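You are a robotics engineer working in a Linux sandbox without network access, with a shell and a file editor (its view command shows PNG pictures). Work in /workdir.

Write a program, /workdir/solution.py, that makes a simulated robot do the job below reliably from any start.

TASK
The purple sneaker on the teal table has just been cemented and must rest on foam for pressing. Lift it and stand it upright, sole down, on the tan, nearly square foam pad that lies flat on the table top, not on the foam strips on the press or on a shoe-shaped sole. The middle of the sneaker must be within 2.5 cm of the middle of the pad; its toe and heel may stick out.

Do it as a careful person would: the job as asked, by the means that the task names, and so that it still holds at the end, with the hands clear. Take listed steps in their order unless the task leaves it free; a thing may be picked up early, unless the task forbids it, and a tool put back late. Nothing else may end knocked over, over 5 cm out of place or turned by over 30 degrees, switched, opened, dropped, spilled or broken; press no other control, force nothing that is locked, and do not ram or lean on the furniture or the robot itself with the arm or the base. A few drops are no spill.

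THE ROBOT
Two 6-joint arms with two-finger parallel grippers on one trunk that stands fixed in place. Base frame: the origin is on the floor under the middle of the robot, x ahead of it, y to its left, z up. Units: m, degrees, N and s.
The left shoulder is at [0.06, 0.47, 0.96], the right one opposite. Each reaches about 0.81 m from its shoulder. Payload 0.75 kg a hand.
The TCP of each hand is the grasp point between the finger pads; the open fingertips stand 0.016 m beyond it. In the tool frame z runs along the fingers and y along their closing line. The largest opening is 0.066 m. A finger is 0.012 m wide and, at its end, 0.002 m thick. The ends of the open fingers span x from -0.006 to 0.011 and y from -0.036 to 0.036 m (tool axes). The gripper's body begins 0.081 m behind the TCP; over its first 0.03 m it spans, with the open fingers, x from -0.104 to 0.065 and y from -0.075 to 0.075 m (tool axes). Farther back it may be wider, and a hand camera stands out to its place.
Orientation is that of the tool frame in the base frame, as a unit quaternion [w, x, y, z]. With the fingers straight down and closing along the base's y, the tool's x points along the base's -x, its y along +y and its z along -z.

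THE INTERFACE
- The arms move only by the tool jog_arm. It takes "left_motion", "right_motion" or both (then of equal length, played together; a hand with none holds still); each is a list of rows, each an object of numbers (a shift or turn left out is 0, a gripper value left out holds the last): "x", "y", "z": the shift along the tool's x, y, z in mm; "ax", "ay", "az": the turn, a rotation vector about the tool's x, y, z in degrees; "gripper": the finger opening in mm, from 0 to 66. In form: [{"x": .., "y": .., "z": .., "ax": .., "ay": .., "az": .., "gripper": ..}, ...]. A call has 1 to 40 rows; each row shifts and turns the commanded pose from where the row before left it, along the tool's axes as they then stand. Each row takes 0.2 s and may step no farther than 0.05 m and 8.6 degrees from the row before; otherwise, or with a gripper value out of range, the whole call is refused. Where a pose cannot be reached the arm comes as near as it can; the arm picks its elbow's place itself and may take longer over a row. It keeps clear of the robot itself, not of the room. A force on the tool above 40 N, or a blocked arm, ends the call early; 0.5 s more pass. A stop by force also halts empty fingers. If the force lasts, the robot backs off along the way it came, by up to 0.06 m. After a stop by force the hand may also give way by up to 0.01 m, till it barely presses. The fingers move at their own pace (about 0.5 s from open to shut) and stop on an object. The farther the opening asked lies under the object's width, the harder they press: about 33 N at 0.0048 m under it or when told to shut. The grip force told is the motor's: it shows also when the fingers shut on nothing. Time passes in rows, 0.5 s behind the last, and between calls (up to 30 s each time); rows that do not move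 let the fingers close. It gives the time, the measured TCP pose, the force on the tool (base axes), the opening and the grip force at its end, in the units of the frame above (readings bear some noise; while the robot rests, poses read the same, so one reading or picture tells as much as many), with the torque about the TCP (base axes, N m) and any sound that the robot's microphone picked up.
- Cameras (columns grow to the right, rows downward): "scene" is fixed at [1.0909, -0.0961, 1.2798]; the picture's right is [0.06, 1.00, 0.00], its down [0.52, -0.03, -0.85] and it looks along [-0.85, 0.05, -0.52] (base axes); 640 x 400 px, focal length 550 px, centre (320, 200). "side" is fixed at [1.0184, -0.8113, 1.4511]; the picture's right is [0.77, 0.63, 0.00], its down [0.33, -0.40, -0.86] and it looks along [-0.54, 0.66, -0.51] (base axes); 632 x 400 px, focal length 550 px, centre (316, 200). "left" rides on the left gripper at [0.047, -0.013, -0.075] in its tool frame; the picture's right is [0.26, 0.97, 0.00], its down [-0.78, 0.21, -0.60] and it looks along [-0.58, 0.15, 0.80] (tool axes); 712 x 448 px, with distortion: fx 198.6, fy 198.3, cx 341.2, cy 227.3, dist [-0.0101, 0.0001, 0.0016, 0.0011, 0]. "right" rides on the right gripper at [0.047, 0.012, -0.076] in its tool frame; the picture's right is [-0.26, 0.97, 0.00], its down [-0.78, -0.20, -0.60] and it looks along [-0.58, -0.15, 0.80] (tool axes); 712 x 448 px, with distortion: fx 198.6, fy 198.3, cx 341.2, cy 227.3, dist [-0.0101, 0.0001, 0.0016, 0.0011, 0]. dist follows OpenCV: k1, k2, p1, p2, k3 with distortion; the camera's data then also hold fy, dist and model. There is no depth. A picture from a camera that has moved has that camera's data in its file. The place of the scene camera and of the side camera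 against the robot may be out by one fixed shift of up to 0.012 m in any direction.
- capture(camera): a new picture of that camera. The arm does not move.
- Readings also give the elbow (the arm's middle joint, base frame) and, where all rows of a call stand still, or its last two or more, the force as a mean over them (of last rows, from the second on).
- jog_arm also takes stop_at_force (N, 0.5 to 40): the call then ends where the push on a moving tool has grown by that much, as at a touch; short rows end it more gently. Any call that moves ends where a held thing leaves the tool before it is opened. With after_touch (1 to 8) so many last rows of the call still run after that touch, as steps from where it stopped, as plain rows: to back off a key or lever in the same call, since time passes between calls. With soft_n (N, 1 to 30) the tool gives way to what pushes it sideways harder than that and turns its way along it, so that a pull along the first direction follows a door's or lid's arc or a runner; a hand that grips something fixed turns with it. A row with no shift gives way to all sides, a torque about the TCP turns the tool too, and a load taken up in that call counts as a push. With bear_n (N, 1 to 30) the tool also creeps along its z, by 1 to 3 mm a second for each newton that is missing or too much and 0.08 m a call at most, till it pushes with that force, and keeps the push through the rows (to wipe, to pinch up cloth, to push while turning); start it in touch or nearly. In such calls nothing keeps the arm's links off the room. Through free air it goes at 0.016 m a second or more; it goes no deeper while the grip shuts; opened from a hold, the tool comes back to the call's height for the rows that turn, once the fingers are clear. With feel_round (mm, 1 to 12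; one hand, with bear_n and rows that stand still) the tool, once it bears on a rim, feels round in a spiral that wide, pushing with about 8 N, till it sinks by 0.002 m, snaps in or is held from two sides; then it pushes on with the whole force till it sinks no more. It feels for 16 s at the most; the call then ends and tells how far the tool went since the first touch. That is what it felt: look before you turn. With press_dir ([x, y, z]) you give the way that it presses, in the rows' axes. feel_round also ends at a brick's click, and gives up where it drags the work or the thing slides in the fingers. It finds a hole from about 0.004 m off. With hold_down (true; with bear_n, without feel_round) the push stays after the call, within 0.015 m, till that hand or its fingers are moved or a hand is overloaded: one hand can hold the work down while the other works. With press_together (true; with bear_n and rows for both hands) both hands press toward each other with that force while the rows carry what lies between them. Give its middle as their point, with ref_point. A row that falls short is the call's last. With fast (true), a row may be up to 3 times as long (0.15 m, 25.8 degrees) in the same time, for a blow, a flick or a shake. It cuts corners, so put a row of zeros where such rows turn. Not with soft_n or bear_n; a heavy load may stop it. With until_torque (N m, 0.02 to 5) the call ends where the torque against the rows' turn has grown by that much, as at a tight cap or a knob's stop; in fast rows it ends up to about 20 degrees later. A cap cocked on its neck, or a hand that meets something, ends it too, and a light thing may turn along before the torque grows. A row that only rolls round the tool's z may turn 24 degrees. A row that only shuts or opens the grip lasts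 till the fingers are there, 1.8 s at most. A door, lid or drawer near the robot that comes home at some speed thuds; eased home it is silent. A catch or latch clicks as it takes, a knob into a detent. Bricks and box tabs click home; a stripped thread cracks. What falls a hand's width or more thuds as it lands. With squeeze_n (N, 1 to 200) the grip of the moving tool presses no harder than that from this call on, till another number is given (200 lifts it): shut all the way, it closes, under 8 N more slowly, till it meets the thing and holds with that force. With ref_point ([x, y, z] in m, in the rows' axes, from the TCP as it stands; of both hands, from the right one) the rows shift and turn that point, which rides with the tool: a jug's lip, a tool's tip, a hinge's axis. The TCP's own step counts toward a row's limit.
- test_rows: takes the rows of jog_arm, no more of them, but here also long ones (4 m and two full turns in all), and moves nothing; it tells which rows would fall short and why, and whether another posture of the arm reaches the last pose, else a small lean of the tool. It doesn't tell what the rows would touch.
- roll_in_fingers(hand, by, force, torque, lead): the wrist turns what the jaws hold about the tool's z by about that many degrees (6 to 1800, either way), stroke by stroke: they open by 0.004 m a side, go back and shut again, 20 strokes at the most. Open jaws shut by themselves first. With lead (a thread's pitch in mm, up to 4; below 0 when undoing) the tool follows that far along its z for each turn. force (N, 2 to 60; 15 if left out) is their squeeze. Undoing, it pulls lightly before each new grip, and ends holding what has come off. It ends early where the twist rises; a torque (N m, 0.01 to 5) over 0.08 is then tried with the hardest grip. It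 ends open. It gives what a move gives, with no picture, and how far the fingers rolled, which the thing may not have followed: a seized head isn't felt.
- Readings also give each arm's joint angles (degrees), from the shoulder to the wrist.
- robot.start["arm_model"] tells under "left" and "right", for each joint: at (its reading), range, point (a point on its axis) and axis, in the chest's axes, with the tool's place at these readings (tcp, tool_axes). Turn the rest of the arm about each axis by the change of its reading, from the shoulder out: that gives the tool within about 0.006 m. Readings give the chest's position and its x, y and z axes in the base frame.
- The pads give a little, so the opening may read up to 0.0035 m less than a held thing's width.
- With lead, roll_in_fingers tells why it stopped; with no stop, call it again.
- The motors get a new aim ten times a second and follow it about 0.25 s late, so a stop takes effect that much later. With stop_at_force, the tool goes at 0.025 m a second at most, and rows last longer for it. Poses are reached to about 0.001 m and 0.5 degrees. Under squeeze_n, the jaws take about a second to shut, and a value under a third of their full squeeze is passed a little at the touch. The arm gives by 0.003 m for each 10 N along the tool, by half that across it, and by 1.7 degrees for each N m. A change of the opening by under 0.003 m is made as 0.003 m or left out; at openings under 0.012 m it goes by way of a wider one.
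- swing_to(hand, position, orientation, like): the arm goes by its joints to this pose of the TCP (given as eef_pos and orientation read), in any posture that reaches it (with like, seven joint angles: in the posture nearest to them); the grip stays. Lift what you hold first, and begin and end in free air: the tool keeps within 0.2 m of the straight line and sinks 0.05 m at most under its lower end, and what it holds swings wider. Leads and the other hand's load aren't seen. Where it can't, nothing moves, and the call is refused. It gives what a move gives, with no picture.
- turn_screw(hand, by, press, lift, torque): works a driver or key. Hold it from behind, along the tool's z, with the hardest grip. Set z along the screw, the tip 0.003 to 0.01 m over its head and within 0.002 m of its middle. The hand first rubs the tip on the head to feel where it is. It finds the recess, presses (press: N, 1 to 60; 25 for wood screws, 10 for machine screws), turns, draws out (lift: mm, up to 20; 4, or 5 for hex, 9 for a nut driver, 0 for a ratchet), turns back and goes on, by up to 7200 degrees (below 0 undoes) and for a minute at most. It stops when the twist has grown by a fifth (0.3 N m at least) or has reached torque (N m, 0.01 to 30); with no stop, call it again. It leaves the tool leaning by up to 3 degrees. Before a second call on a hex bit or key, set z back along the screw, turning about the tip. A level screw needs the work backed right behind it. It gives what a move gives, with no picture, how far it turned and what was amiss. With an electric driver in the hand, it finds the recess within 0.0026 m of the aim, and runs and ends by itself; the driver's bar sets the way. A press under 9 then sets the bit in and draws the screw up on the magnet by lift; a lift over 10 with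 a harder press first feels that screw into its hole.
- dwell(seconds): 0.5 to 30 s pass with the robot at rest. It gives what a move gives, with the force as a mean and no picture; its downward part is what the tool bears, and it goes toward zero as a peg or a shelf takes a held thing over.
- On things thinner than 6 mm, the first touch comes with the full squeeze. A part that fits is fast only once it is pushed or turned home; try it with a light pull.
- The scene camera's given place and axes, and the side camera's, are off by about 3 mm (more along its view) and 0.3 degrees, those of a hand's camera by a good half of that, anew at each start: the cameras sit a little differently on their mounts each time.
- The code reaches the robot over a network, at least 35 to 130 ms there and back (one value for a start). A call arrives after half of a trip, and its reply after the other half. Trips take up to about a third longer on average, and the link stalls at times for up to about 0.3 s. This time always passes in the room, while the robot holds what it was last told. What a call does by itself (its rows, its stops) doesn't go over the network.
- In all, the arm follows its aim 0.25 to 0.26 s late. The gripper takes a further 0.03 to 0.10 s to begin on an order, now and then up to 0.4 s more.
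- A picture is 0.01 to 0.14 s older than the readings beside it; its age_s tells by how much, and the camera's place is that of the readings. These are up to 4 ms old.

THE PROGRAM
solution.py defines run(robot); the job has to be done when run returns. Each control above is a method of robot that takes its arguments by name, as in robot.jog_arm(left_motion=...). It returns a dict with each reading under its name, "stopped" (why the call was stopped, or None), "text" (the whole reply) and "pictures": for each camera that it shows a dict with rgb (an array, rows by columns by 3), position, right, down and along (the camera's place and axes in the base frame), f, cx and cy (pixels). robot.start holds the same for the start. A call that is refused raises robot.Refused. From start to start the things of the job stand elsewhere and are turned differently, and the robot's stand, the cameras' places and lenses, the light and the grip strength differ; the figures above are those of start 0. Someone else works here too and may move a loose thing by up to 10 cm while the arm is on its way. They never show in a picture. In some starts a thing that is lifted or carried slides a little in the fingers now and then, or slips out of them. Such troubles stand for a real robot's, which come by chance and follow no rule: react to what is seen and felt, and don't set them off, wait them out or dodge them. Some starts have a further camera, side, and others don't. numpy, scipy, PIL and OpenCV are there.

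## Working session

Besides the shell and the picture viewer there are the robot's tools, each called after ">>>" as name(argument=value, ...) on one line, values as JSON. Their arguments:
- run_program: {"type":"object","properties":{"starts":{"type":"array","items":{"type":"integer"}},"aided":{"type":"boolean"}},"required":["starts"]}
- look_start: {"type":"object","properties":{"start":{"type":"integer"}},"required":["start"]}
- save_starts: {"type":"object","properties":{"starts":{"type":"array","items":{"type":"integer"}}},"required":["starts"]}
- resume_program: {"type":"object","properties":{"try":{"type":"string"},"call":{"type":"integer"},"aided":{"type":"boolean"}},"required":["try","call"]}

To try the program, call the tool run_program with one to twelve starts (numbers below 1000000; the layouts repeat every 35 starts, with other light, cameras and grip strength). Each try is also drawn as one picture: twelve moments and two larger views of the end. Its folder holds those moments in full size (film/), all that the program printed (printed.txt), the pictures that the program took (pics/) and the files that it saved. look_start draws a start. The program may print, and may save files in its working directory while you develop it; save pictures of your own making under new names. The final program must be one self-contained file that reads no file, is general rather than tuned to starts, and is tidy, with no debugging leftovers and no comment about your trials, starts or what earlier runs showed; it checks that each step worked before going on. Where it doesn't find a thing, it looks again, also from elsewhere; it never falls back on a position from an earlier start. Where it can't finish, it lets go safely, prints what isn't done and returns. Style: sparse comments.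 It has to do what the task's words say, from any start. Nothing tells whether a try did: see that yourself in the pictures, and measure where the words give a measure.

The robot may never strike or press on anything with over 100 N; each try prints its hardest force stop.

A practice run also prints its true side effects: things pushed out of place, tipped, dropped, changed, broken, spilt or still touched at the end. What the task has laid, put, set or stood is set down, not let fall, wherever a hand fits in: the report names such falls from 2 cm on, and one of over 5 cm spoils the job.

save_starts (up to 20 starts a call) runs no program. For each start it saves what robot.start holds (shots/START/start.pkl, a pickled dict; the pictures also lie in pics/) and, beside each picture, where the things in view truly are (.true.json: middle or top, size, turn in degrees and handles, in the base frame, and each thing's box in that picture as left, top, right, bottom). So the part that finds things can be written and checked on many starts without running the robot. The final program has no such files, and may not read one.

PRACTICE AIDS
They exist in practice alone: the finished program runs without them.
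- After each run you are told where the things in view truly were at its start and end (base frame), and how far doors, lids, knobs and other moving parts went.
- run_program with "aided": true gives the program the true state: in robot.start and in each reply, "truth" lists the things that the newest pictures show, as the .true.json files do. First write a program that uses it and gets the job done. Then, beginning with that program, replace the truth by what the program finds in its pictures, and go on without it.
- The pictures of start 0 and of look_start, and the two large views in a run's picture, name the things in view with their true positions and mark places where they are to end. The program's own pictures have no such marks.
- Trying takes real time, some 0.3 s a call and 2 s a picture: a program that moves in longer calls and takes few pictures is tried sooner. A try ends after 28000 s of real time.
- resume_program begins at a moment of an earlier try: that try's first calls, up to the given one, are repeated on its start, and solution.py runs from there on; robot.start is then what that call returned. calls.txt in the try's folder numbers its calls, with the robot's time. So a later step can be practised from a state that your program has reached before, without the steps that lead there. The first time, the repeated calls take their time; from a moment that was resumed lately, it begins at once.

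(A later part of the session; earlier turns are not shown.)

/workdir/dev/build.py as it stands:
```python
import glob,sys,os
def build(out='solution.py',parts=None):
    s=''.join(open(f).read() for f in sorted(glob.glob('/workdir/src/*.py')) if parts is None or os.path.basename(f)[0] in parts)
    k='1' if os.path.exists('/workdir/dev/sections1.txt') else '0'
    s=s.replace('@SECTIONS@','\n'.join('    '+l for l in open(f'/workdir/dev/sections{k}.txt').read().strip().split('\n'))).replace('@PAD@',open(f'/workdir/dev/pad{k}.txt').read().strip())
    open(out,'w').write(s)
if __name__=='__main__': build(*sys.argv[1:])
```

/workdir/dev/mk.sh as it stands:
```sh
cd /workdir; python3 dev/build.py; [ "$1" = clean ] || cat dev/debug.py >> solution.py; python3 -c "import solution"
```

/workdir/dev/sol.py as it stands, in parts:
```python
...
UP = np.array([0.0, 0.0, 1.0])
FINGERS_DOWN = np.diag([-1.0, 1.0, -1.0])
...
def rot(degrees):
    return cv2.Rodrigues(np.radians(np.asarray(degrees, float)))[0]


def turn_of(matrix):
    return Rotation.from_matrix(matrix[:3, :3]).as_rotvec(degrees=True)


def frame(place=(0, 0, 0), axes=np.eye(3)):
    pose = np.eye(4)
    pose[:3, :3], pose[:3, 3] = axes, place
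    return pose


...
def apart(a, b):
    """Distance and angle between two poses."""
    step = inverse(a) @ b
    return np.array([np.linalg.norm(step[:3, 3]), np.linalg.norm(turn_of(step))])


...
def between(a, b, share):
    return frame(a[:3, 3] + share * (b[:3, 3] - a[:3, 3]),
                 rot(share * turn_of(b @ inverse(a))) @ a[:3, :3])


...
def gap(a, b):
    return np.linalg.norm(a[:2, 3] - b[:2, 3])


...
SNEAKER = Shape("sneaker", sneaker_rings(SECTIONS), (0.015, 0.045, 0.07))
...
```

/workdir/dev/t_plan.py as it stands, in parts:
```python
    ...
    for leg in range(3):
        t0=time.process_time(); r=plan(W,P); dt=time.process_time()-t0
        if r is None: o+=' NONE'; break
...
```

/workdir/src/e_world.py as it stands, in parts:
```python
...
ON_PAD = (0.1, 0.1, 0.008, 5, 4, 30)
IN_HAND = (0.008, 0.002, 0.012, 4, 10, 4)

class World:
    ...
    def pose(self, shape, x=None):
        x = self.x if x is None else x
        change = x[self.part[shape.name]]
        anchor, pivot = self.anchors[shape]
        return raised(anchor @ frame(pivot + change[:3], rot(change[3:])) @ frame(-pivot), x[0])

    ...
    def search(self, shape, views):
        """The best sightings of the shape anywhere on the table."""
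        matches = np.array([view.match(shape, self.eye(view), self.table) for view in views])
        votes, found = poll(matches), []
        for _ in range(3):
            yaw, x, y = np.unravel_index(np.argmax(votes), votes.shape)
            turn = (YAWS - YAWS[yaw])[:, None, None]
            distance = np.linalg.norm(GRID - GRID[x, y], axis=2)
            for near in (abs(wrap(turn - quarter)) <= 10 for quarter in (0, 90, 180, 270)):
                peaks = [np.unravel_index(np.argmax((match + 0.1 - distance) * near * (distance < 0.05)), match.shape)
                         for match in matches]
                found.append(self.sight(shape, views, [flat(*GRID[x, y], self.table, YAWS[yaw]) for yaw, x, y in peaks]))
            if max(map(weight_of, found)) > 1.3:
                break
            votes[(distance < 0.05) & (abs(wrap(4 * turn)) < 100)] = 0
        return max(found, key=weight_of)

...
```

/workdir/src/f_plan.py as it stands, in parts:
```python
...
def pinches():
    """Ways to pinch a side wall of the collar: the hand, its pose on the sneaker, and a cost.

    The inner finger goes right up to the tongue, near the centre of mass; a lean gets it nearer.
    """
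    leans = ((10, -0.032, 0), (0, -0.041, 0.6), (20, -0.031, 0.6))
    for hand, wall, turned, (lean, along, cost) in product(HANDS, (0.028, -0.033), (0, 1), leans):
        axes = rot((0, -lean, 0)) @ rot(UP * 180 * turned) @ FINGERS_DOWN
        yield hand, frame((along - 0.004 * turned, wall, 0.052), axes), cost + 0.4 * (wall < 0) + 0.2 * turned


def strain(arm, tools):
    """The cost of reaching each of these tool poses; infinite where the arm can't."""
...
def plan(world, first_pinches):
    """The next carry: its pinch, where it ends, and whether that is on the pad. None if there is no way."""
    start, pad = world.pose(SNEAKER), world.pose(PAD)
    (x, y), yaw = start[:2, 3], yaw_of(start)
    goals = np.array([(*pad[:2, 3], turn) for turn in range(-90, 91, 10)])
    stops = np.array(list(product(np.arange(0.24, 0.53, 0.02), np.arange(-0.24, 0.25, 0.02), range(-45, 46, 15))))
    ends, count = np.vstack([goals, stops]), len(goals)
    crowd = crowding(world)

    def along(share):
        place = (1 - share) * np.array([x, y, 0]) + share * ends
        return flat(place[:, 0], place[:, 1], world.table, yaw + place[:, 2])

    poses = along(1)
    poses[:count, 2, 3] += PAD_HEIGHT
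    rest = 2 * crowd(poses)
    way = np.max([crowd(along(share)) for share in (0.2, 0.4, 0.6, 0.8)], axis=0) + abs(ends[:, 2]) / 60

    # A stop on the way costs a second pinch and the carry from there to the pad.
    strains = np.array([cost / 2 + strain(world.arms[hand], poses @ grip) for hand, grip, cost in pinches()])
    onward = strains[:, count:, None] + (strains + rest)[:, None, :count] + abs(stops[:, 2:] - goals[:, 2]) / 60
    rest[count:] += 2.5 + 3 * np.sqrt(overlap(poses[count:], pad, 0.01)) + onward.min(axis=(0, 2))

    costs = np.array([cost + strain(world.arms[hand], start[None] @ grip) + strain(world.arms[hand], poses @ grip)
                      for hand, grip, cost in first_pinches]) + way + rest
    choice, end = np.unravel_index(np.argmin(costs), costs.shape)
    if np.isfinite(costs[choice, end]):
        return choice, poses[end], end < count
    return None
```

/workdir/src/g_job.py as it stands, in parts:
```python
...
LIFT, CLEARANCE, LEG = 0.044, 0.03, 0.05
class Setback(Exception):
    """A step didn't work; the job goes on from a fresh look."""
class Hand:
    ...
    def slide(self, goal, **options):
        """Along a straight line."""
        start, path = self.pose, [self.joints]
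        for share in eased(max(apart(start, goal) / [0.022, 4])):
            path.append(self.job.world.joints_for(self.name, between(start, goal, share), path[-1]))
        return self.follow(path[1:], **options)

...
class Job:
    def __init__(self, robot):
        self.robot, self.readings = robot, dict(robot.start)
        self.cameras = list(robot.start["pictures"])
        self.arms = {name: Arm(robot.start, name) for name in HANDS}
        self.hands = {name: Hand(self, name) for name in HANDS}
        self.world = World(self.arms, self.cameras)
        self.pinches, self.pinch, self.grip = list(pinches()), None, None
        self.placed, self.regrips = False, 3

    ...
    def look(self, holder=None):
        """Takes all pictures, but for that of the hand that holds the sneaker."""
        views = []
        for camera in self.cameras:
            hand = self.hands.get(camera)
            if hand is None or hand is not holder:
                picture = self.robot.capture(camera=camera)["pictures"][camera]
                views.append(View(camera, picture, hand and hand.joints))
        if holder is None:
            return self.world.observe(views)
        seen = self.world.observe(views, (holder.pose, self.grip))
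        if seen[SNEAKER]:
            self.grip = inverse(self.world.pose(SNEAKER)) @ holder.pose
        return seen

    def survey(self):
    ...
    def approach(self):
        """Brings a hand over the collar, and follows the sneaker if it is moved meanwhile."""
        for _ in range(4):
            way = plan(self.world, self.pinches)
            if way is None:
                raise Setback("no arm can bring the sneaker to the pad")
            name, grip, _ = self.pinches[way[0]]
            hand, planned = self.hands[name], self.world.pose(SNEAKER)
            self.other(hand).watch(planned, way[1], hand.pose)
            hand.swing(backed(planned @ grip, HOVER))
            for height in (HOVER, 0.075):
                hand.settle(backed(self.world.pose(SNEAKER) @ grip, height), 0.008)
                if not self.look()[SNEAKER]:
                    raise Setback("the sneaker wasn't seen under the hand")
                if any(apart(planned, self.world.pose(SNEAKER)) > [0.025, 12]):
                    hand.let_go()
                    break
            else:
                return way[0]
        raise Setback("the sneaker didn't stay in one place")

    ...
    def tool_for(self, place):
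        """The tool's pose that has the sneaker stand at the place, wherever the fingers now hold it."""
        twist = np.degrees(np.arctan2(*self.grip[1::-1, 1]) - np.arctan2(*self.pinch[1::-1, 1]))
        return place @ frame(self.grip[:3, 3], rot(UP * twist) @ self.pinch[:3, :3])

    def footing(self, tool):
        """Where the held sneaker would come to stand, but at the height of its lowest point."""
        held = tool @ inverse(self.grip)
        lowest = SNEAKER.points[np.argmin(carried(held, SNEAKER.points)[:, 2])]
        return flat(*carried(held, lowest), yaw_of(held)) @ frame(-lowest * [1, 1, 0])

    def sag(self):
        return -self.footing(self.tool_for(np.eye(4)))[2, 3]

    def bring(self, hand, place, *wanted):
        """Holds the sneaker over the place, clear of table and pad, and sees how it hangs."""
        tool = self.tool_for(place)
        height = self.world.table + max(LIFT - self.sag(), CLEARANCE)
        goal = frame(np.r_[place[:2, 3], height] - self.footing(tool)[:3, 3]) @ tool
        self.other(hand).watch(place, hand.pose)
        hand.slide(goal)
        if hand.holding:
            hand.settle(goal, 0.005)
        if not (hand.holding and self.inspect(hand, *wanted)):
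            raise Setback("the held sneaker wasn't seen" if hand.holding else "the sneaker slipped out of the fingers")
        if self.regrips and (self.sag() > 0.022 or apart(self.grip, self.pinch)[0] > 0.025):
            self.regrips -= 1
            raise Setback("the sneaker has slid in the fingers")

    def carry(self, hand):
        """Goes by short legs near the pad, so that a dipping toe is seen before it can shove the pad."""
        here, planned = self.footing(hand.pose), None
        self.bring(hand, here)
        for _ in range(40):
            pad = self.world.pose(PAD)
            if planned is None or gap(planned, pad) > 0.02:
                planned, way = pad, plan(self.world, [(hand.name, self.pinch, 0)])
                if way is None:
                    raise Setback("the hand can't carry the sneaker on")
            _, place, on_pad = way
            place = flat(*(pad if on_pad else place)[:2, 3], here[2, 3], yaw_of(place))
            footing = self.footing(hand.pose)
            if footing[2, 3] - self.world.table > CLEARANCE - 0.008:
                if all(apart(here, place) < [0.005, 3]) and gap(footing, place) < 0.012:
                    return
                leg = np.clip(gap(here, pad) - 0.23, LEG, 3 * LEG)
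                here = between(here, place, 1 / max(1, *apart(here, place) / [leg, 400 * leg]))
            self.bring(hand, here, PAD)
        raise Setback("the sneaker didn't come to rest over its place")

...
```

View /workdir/runs/013_start0/film.png

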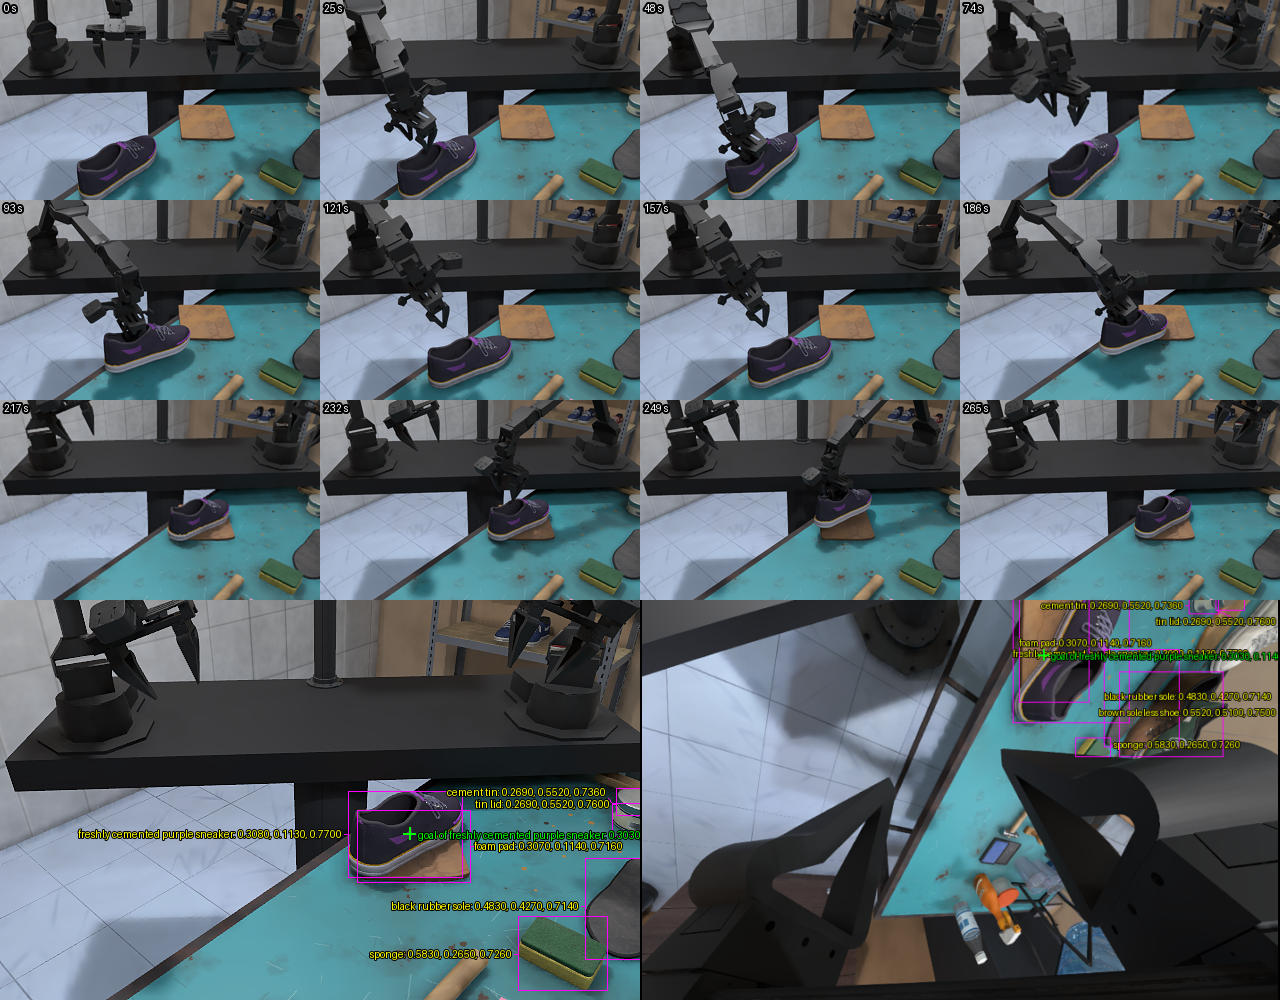

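```bash
cd /workdir && export OMP_NUM_THREADS=1 OPENBLAS_NUM_THREADS=1 && python3 - <<'E'
p='src/f_plan.py'; s=open(p).read()
s=s.replace('''    The inner finger goes right up to the tongue, near the centre of mass; a lean gets it nearer.
''','''    The fingers follow the wall's slant. The inner one goes right up to the tongue, near the
    centre of mass; a lean towards the toe gets it nearer still.
''')
s=s.replace("axes = rot((0, -lean, 0)) @ rot(UP * 180 * turned) @ FINGERS_DOWN","axes = rot((4 * np.sign(wall), 0, 0)) @ rot((0, -lean, 0)) @ rot(UP * 180 * turned) @ FINGERS_DOWN")
s=s.replace('''    costs = np.array([cost + strain(world.arms[hand], start[None] @ grip) + strain(world.arms[hand], poses @ grip)
                      for hand, grip, cost in first_pinches]) + way + rest
''','''    costs = np.array([cost + strain(world.arms[hand], poses @ grip) for hand, grip, cost in first_pinches]) + way + rest
''')
open(p,'w').write(s)

p='src/e_world.py'; s=open(p).read()
s=s.replace("IN_HAND = (0.008, 0.002, 0.012, 4, 10, 4)","IN_HAND = (0.008, 0.002, 0.012, 2, 10, 4)")
open(p,'w').write(s)

p='src/g_job.py'; s=open(p).read()
s=s.replace('''        for _ in range(3):
            start = self.pose
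            self.slide(between(start, goal, 0.008 / max(apart(start, goal)[0], 0.02)))
            if self.slide(goal, stop_at_force=15) or apart(start, self.pose)[0] < 0.008:
''','''        for force in (15, 22, 28, 28, 28):
            start = self.pose
            self.slide(between(start, goal, 0.008 / max(apart(start, goal)[0], 0.02)))
            if self.slide(goal, stop_at_force=force) or apart(start, self.pose)[0] < 0.006:
''')
s=s.replace('''            self.grip = inverse(self.world.pose(SNEAKER)) @ holder.pose
        return seen
''','''            # Between the pads the wall can slide and turn, but not roll.
            grip = inverse(self.world.pose(SNEAKER)) @ holder.pose
            turn = turn_of(grip @ inverse(self.pinch)) * [0, 1, 1]
            self.grip = frame((grip[0, 3], self.pinch[1, 3], grip[2, 3]), rot(turn) @ self.pinch[:3, :3])
        return seen
''')
s=s.replace('''            way = plan(self.world, self.pinches)
            if way is None:
                raise Setback("no arm can bring the sneaker to the pad")
            name, grip, _ = self.pinches[way[0]]
            hand, planned = self.hands[name], self.world.pose(SNEAKER)
''','''            planned = self.world.pose(SNEAKER)
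            way = plan(self.world, [(name, grip, cost + strain(self.arms[name], planned[None] @ grip))
                                    for name, grip, cost in self.pinches])
            if way is None:
                raise Setback("no arm can bring the sneaker to the pad")
            name, grip, _ = self.pinches[way[0]]
            hand = self.hands[name]
''')
s=s.replace('''        twist = np.degrees(np.arctan2(*self.grip[1::-1, 1]) - np.arctan2(*self.pinch[1::-1, 1]))
        return place @ frame(self.grip[:3, 3], rot(UP * twist) @ self.pinch[:3, :3])
''','''        twist = turn_of(self.grip @ inverse(self.pinch)) * UP
        return place @ frame(self.grip[:3, 3], rot(twist) @ self.pinch[:3, :3])
''')
s=s.replace('''        if self.regrips and (self.sag() > 0.022 or apart(self.grip, self.pinch)[0] > 0.025):
            self.regrips -= 1
            raise Setback("the sneaker has slid in the fingers")
''','')
s=s.replace('''            footing = self.footing(hand.pose)
            if footing[2, 3] - self.world.table > CLEARANCE - 0.008:
                if all(apart(here, place) < [0.005, 3]) and gap(footing, place) < 0.012:
                    return
                leg''','''            footing = self.footing(hand.pose)
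            if gap(here, place) < 0.005 and gap(footing, place) < 0.01:
                return
            if self.regrips and (self.sag() > 0.025 or apart(self.grip, self.pinch)[0] > 0.025):
                self.regrips -= 1
                raise Setback("the sneaker has slid in the fingers")
            if footing[2, 3] - self.world.table > CLEARANCE - 0.008:
                leg''')
s=s.replace("self.placed, self.regrips = False, 3","self.placed, self.regrips = False, 5")
open(p,'w').write(s)
p='dev/t_plan.py'; s=open(p).read()
s=s.replace("r=plan(W,P)","r=plan(W,[(n,g,c+strain(arms[n],W.pose(SNEAKER)[None]@g)) for n,g,c in P])")
open(p,'w').write(s)
E
bash dev/mk.sh; python3 dev/t_plan.py
```

```text
 0 [ 0.518 -0.165] -> [0.304 0.115] | right wall 0.028 turned False lean 11 -> [0.304 0.115] yaw 105 0.2
 1 [ 0.278 -0.031] -> [0.449 0.265] | right wall -0.033 turned False lean 11 -> [0.3  0.08] yaw 89 | left wall 0.028 turned True lean 11 -> [0.449 0.265] yaw 89 0.2
 2 [ 0.4   -0.018] -> [0.346 0.284] | right wall 0.028 turned False lean 11 -> [0.3  0.02] yaw 90 | left wall 0.028 turned True lean 4 -> [0.346 0.284] yaw 80 0.21
 3 [ 0.278 -0.232] -> [0.321 0.298] | right wall -0.033 turned False lean 11 -> [0.36 0.06] yaw 60 | left wall 0.028 turned True lean 11 -> [0.321 0.298] yaw 70 0.19
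 4 [ 0.269 -0.276] -> [0.289 0.15 ] | right wall -0.033 turned False lean 20 -> [0.289 0.15 ] yaw 70 0.22
 5 [ 0.237 -0.28 ] -> [0.302 0.115] | right wall -0.033 turned False lean 11 -> [0.302 0.115] yaw 71 0.23
 6 [ 0.386 -0.207] -> [0.427 0.221] | right wall 0.028 turned False lean 11 -> [0.3  0.02] yaw 90 | left wall 0.028 turned True lean 4 -> [0.427 0.221] yaw 90 0.23
 7 [ 0.262 -0.241] -> [0.366 0.137] | right wall -0.033 turned False lean 20 -> [0.366 0.137] yaw 59 0.21
 8 [ 0.385 -0.15 ] -> [0.349 0.231] | right wall 0.028 turned False lean 11 -> [0.32 0.1 ] yaw 90 | left wall 0.028 turned True lean 11 -> [0.349 0.231] yaw 90 0.22
 9 [ 0.324 -0.248] -> [0.259 0.083] | right wall -0.033 turned False lean 11 -> [0.259 0.083] yaw 90 0.19
10 [ 0.281 -0.261] -> [0.355 0.102] | right wall -0.033 turned False lean 20 -> [0.355 0.102] yaw 80 0.19
11 [ 0.307 -0.147] -> [0.287 0.186] | right wall 0.028 turned False lean 11 -> [0.3  0.08] yaw 90 | left wall 0.028 turned True lean 11 -> [0.287 0.186] yaw 100 0.19
12 [ 0.335 -0.138] -> [0.327 0.115] | right wall 0.028 turned False lean 20 -> [0.327 0.115] yaw 90 0.18
13 [ 0.321 -0.291] -> [0.324 0.085] | right wall 0.028 turned False lean 11 -> [0.324 0.085] yaw 90 0.19
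14 [ 0.302 -0.194] -> [0.332 0.151] | right wall 0.028 turned False lean 20 -> [0.332 0.151] yaw 80 0.22
15 [ 0.346 -0.226] -> [0.373 0.096] | right wall 0.028 turned False lean 20 -> [0.373 0.096] yaw 90 0.21
16 [ 0.276 -0.156] -> [0.341 0.135] | right wall -0.033 turned False lean 20 -> [0.341 0.135] yaw 70 0.22
17 [ 0.368 -0.249] -> [0.372 0.09 ] | right wall 0.028 turned False lean 20 -> [0.372 0.09 ] yaw 90 0.24
18 [ 0.345 -0.235] -> [0.262 0.206] | right wall 0.028 turned False lean 11 -> [0.34 0.04] yaw 45 | left wall -0.033 turned True lean 11 -> [0.262 0.206] yaw 75 0.2
19 [ 0.278 -0.111] -> [0.328 0.303] | right wall -0.033 turned False lean 11 -> [0.34 0.08] yaw 60 | left wall 0.028 turned True lean 11 -> [0.328 0.303] yaw 70 0.22
20 [ 0.276 -0.076] -> [0.377 0.223] | right wall -0.033 turned False lean 11 -> [0.28 0.02] yaw 105 | left wall 0.028 turned True lean 4 -> [0.377 0.223] yaw 105 0.24
21 [ 0.306 -0.272] -> [0.368 0.197] | right wall 0.028 turned False lean 11 -> [0.3  0.08] yaw 91 | left wall 0.028 turned True lean 11 -> [0.368 0.197] yaw 91 0.2
22 [ 0.3   -0.085] -> [0.288 0.245] | right wall 0.028 turned False lean 11 -> [0.32 0.02] yaw 45 | left wall 0.028 turned True lean 11 -> [0.288 0.245] yaw 105 0.18
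23 [ 0.344 -0.34 ] -> [0.298 0.257] | right wall 0.028 turned False lean 11 -> [0.32 0.04] yaw 45 | left wall 0.028 turned True lean 11 -> [0.298 0.257] yaw 85 0.21
24 [ 0.371 -0.304] -> [0.455 0.246] | right wall 0.028 turned False lean 11 -> [0.32 0.04] yaw 90 | left wall 0.028 turned True lean 4 -> [0.455 0.246] yaw 90 0.19
25 [ 0.331 -0.196] -> [0.368 0.199] | right wall 0.028 turned False lean 11 -> [0.3  0.02] yaw 120 | left wall 0.028 turned True lean 4 -> [0.368 0.199] yaw 120 0.18
26 [ 0.254 -0.09 ] -> [0.286 0.296] | right wall -0.033 turned False lean 11 -> [0.32 0.04] yaw 90 | left wall 0.028 turned True lean 4 -> [0.286 0.296] yaw 90 0.19
27 [ 0.255 -0.125] -> [0.317 0.219] | right wall -0.033 turned False lean 11 -> [0.38 0.06] yaw 45 | left wall 0.028 turned True lean 11 -> [0.317 0.219] yaw 85 0.18
28 [ 0.284 -0.142] -> [0.293 0.168] | right wall 0.028 turned False lean 20 -> [0.293 0.168] yaw 90 0.2
29 [ 0.297 -0.246] -> [0.267 0.17 ] | right wall -0.033 turned False lean 20 -> [0.267 0.17 ] yaw 70 0.19
30 [ 0.282 -0.147] -> [0.372 0.243] | right wall -0.033 turned False lean 11 -> [0.32 0.04] yaw 106 | left wall 0.028 turned True lean 4 -> [0.372 0.243] yaw 106 0.19
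31 [ 0.397 -0.221] -> [0.328 0.307] | right wall 0.028 turned False lean 11 -> [0.3  0.06] yaw 90 | left wall 0.028 turned True lean 4 -> [0.328 0.307] yaw 90 0.22
32 [ 0.297 -0.202] -> [0.3   0.209] | right wall 0.028 turned False lean 11 -> [0.4  0.06] yaw 60 | left wall 0.028 turned True lean 4 -> [0.3   0.209] yaw 80 0.19
33 [ 0.378 -0.227] -> [0.416 0.175] | right wall 0.028 turned False lean 11 -> [0.32 0.1 ] yaw 90 | left wall 0.028 turned True lean 11 -> [0.416 0.175] yaw 90 0.18
34 [ 0.331 -0.231] -> [0.329 0.098] | right wall 0.028 turned False lean 11 -> [0.329 0.098] yaw 90 0.2
```

View /workdir/dev/t.png

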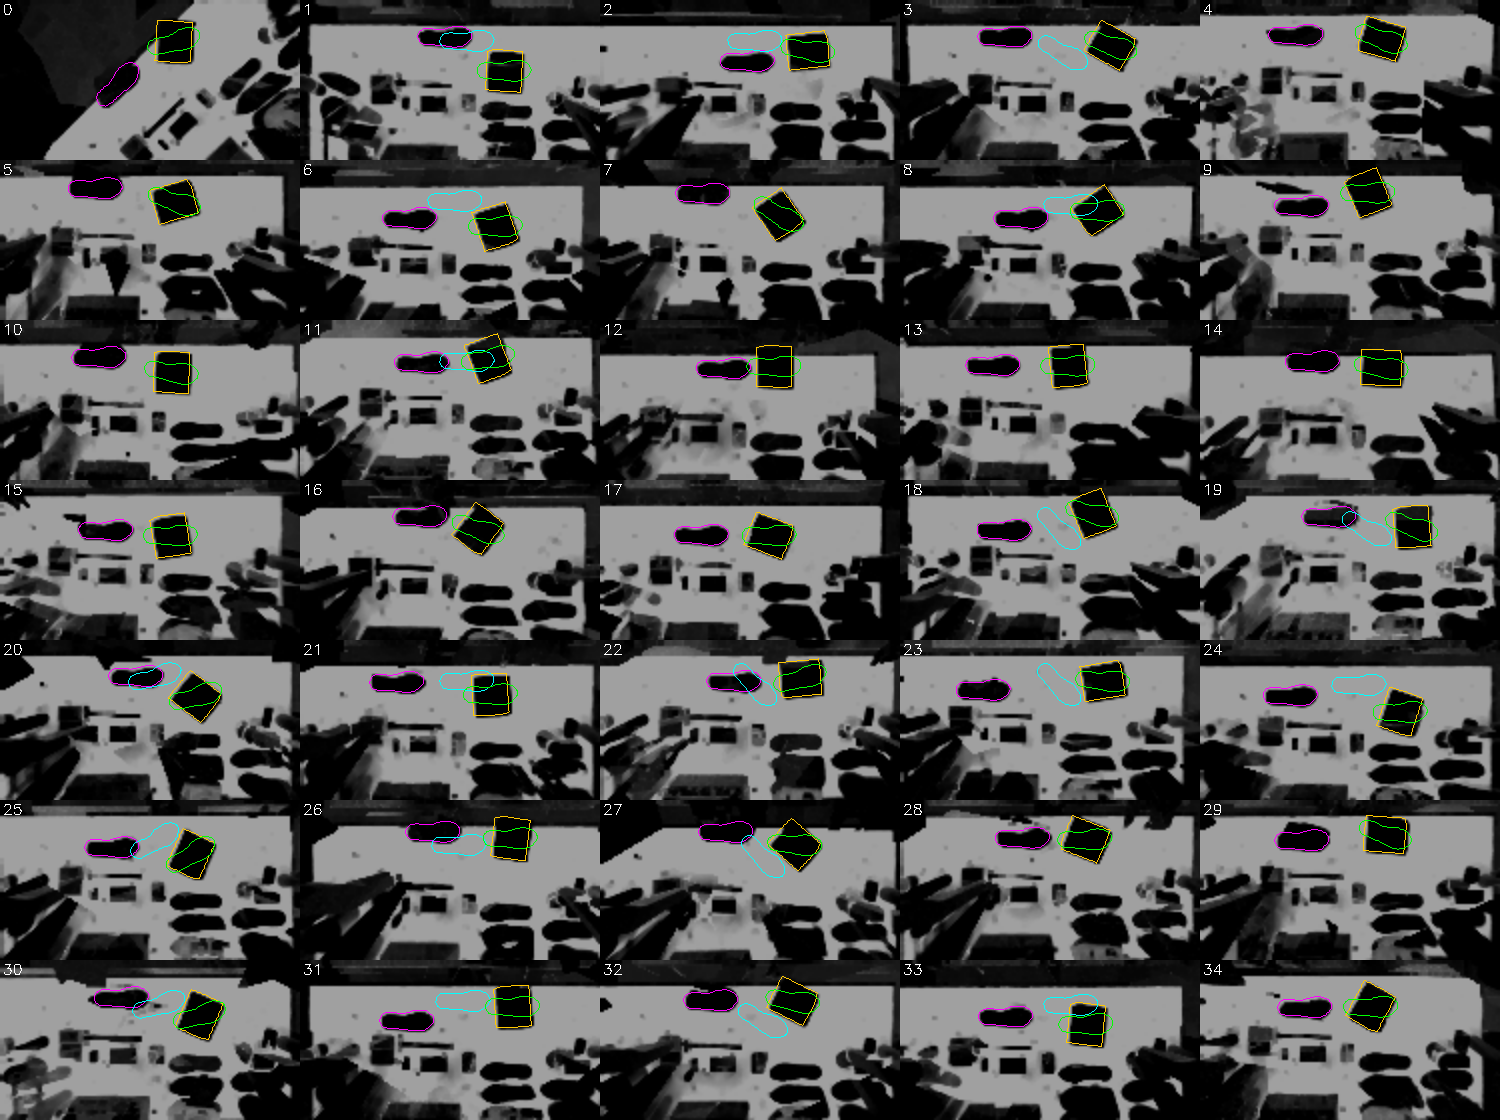

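```bash
cd /workdir && export OMP_NUM_THREADS=1 OPENBLAS_NUM_THREADS=1 && sed -i 's/if gap(here, place) < 0.005 and gap(footing, place) < 0.01:/if all(apart(here, place) < [0.005, 3]) and gap(footing, place) < 0.01:/' src/g_job.py && bash dev/mk.sh && cat > dev/sum.py <<'E'
import sys,glob,re,pickle
import numpy as np
for d in sorted(glob.glob(f'runs/{sys.argv[1]}_*'),key=lambda d:int(d.split('start')[1])):
    L=open(d+'/debug.txt').read().split('\n')
    errs=[[float(v) for v in m.split()] for l in L if l.startswith('LOOK') for m in re.findall(r'ERR \[([^\]]*)\]',l)]
    looks=[l for l in L if l.startswith('LOOK')]
    pe=[np.abs([float(v) for v in re.findall(r'ERR \[([^\]]*)\]',l)[0].split()]).max() for l in looks if 'ERR' in l]
    se=[np.abs([float(v) for v in re.findall(r'ERR \[([^\]]*)\]',l)[1].split()]).max() for l in looks if l.count('ERR')>1]
    held=[l for l in L if l.startswith('HELD')]
    tilt=[int(m) for l in held for m in re.findall(r'TRUE tilt (\d+)',l)] or [-1]
    rise=[int(m) for l in held for m in re.findall(r'rise (-?\d+)',l)] or [-1]
    unseen=sum('False' in l[:26] for l in looks)
    print(d, 'looks',len(looks),'unseen',unseen,'maxerr pad %.0f sn %.0f'%(max(pe or [-1]),max(se or [-1])),'tilt',max(tilt),'rise',max(rise),'stops',sum('stopped' in l for l in L),'short',sum('short' in l for l in L),'grip',held[0].split(' w ')[1].split()[1] if held else None,'|',[l[14:44] for l in L if l.startswith('Try')],L[-2][:4],L[-2][-24:-16])
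E
```

```text
(no output)
```

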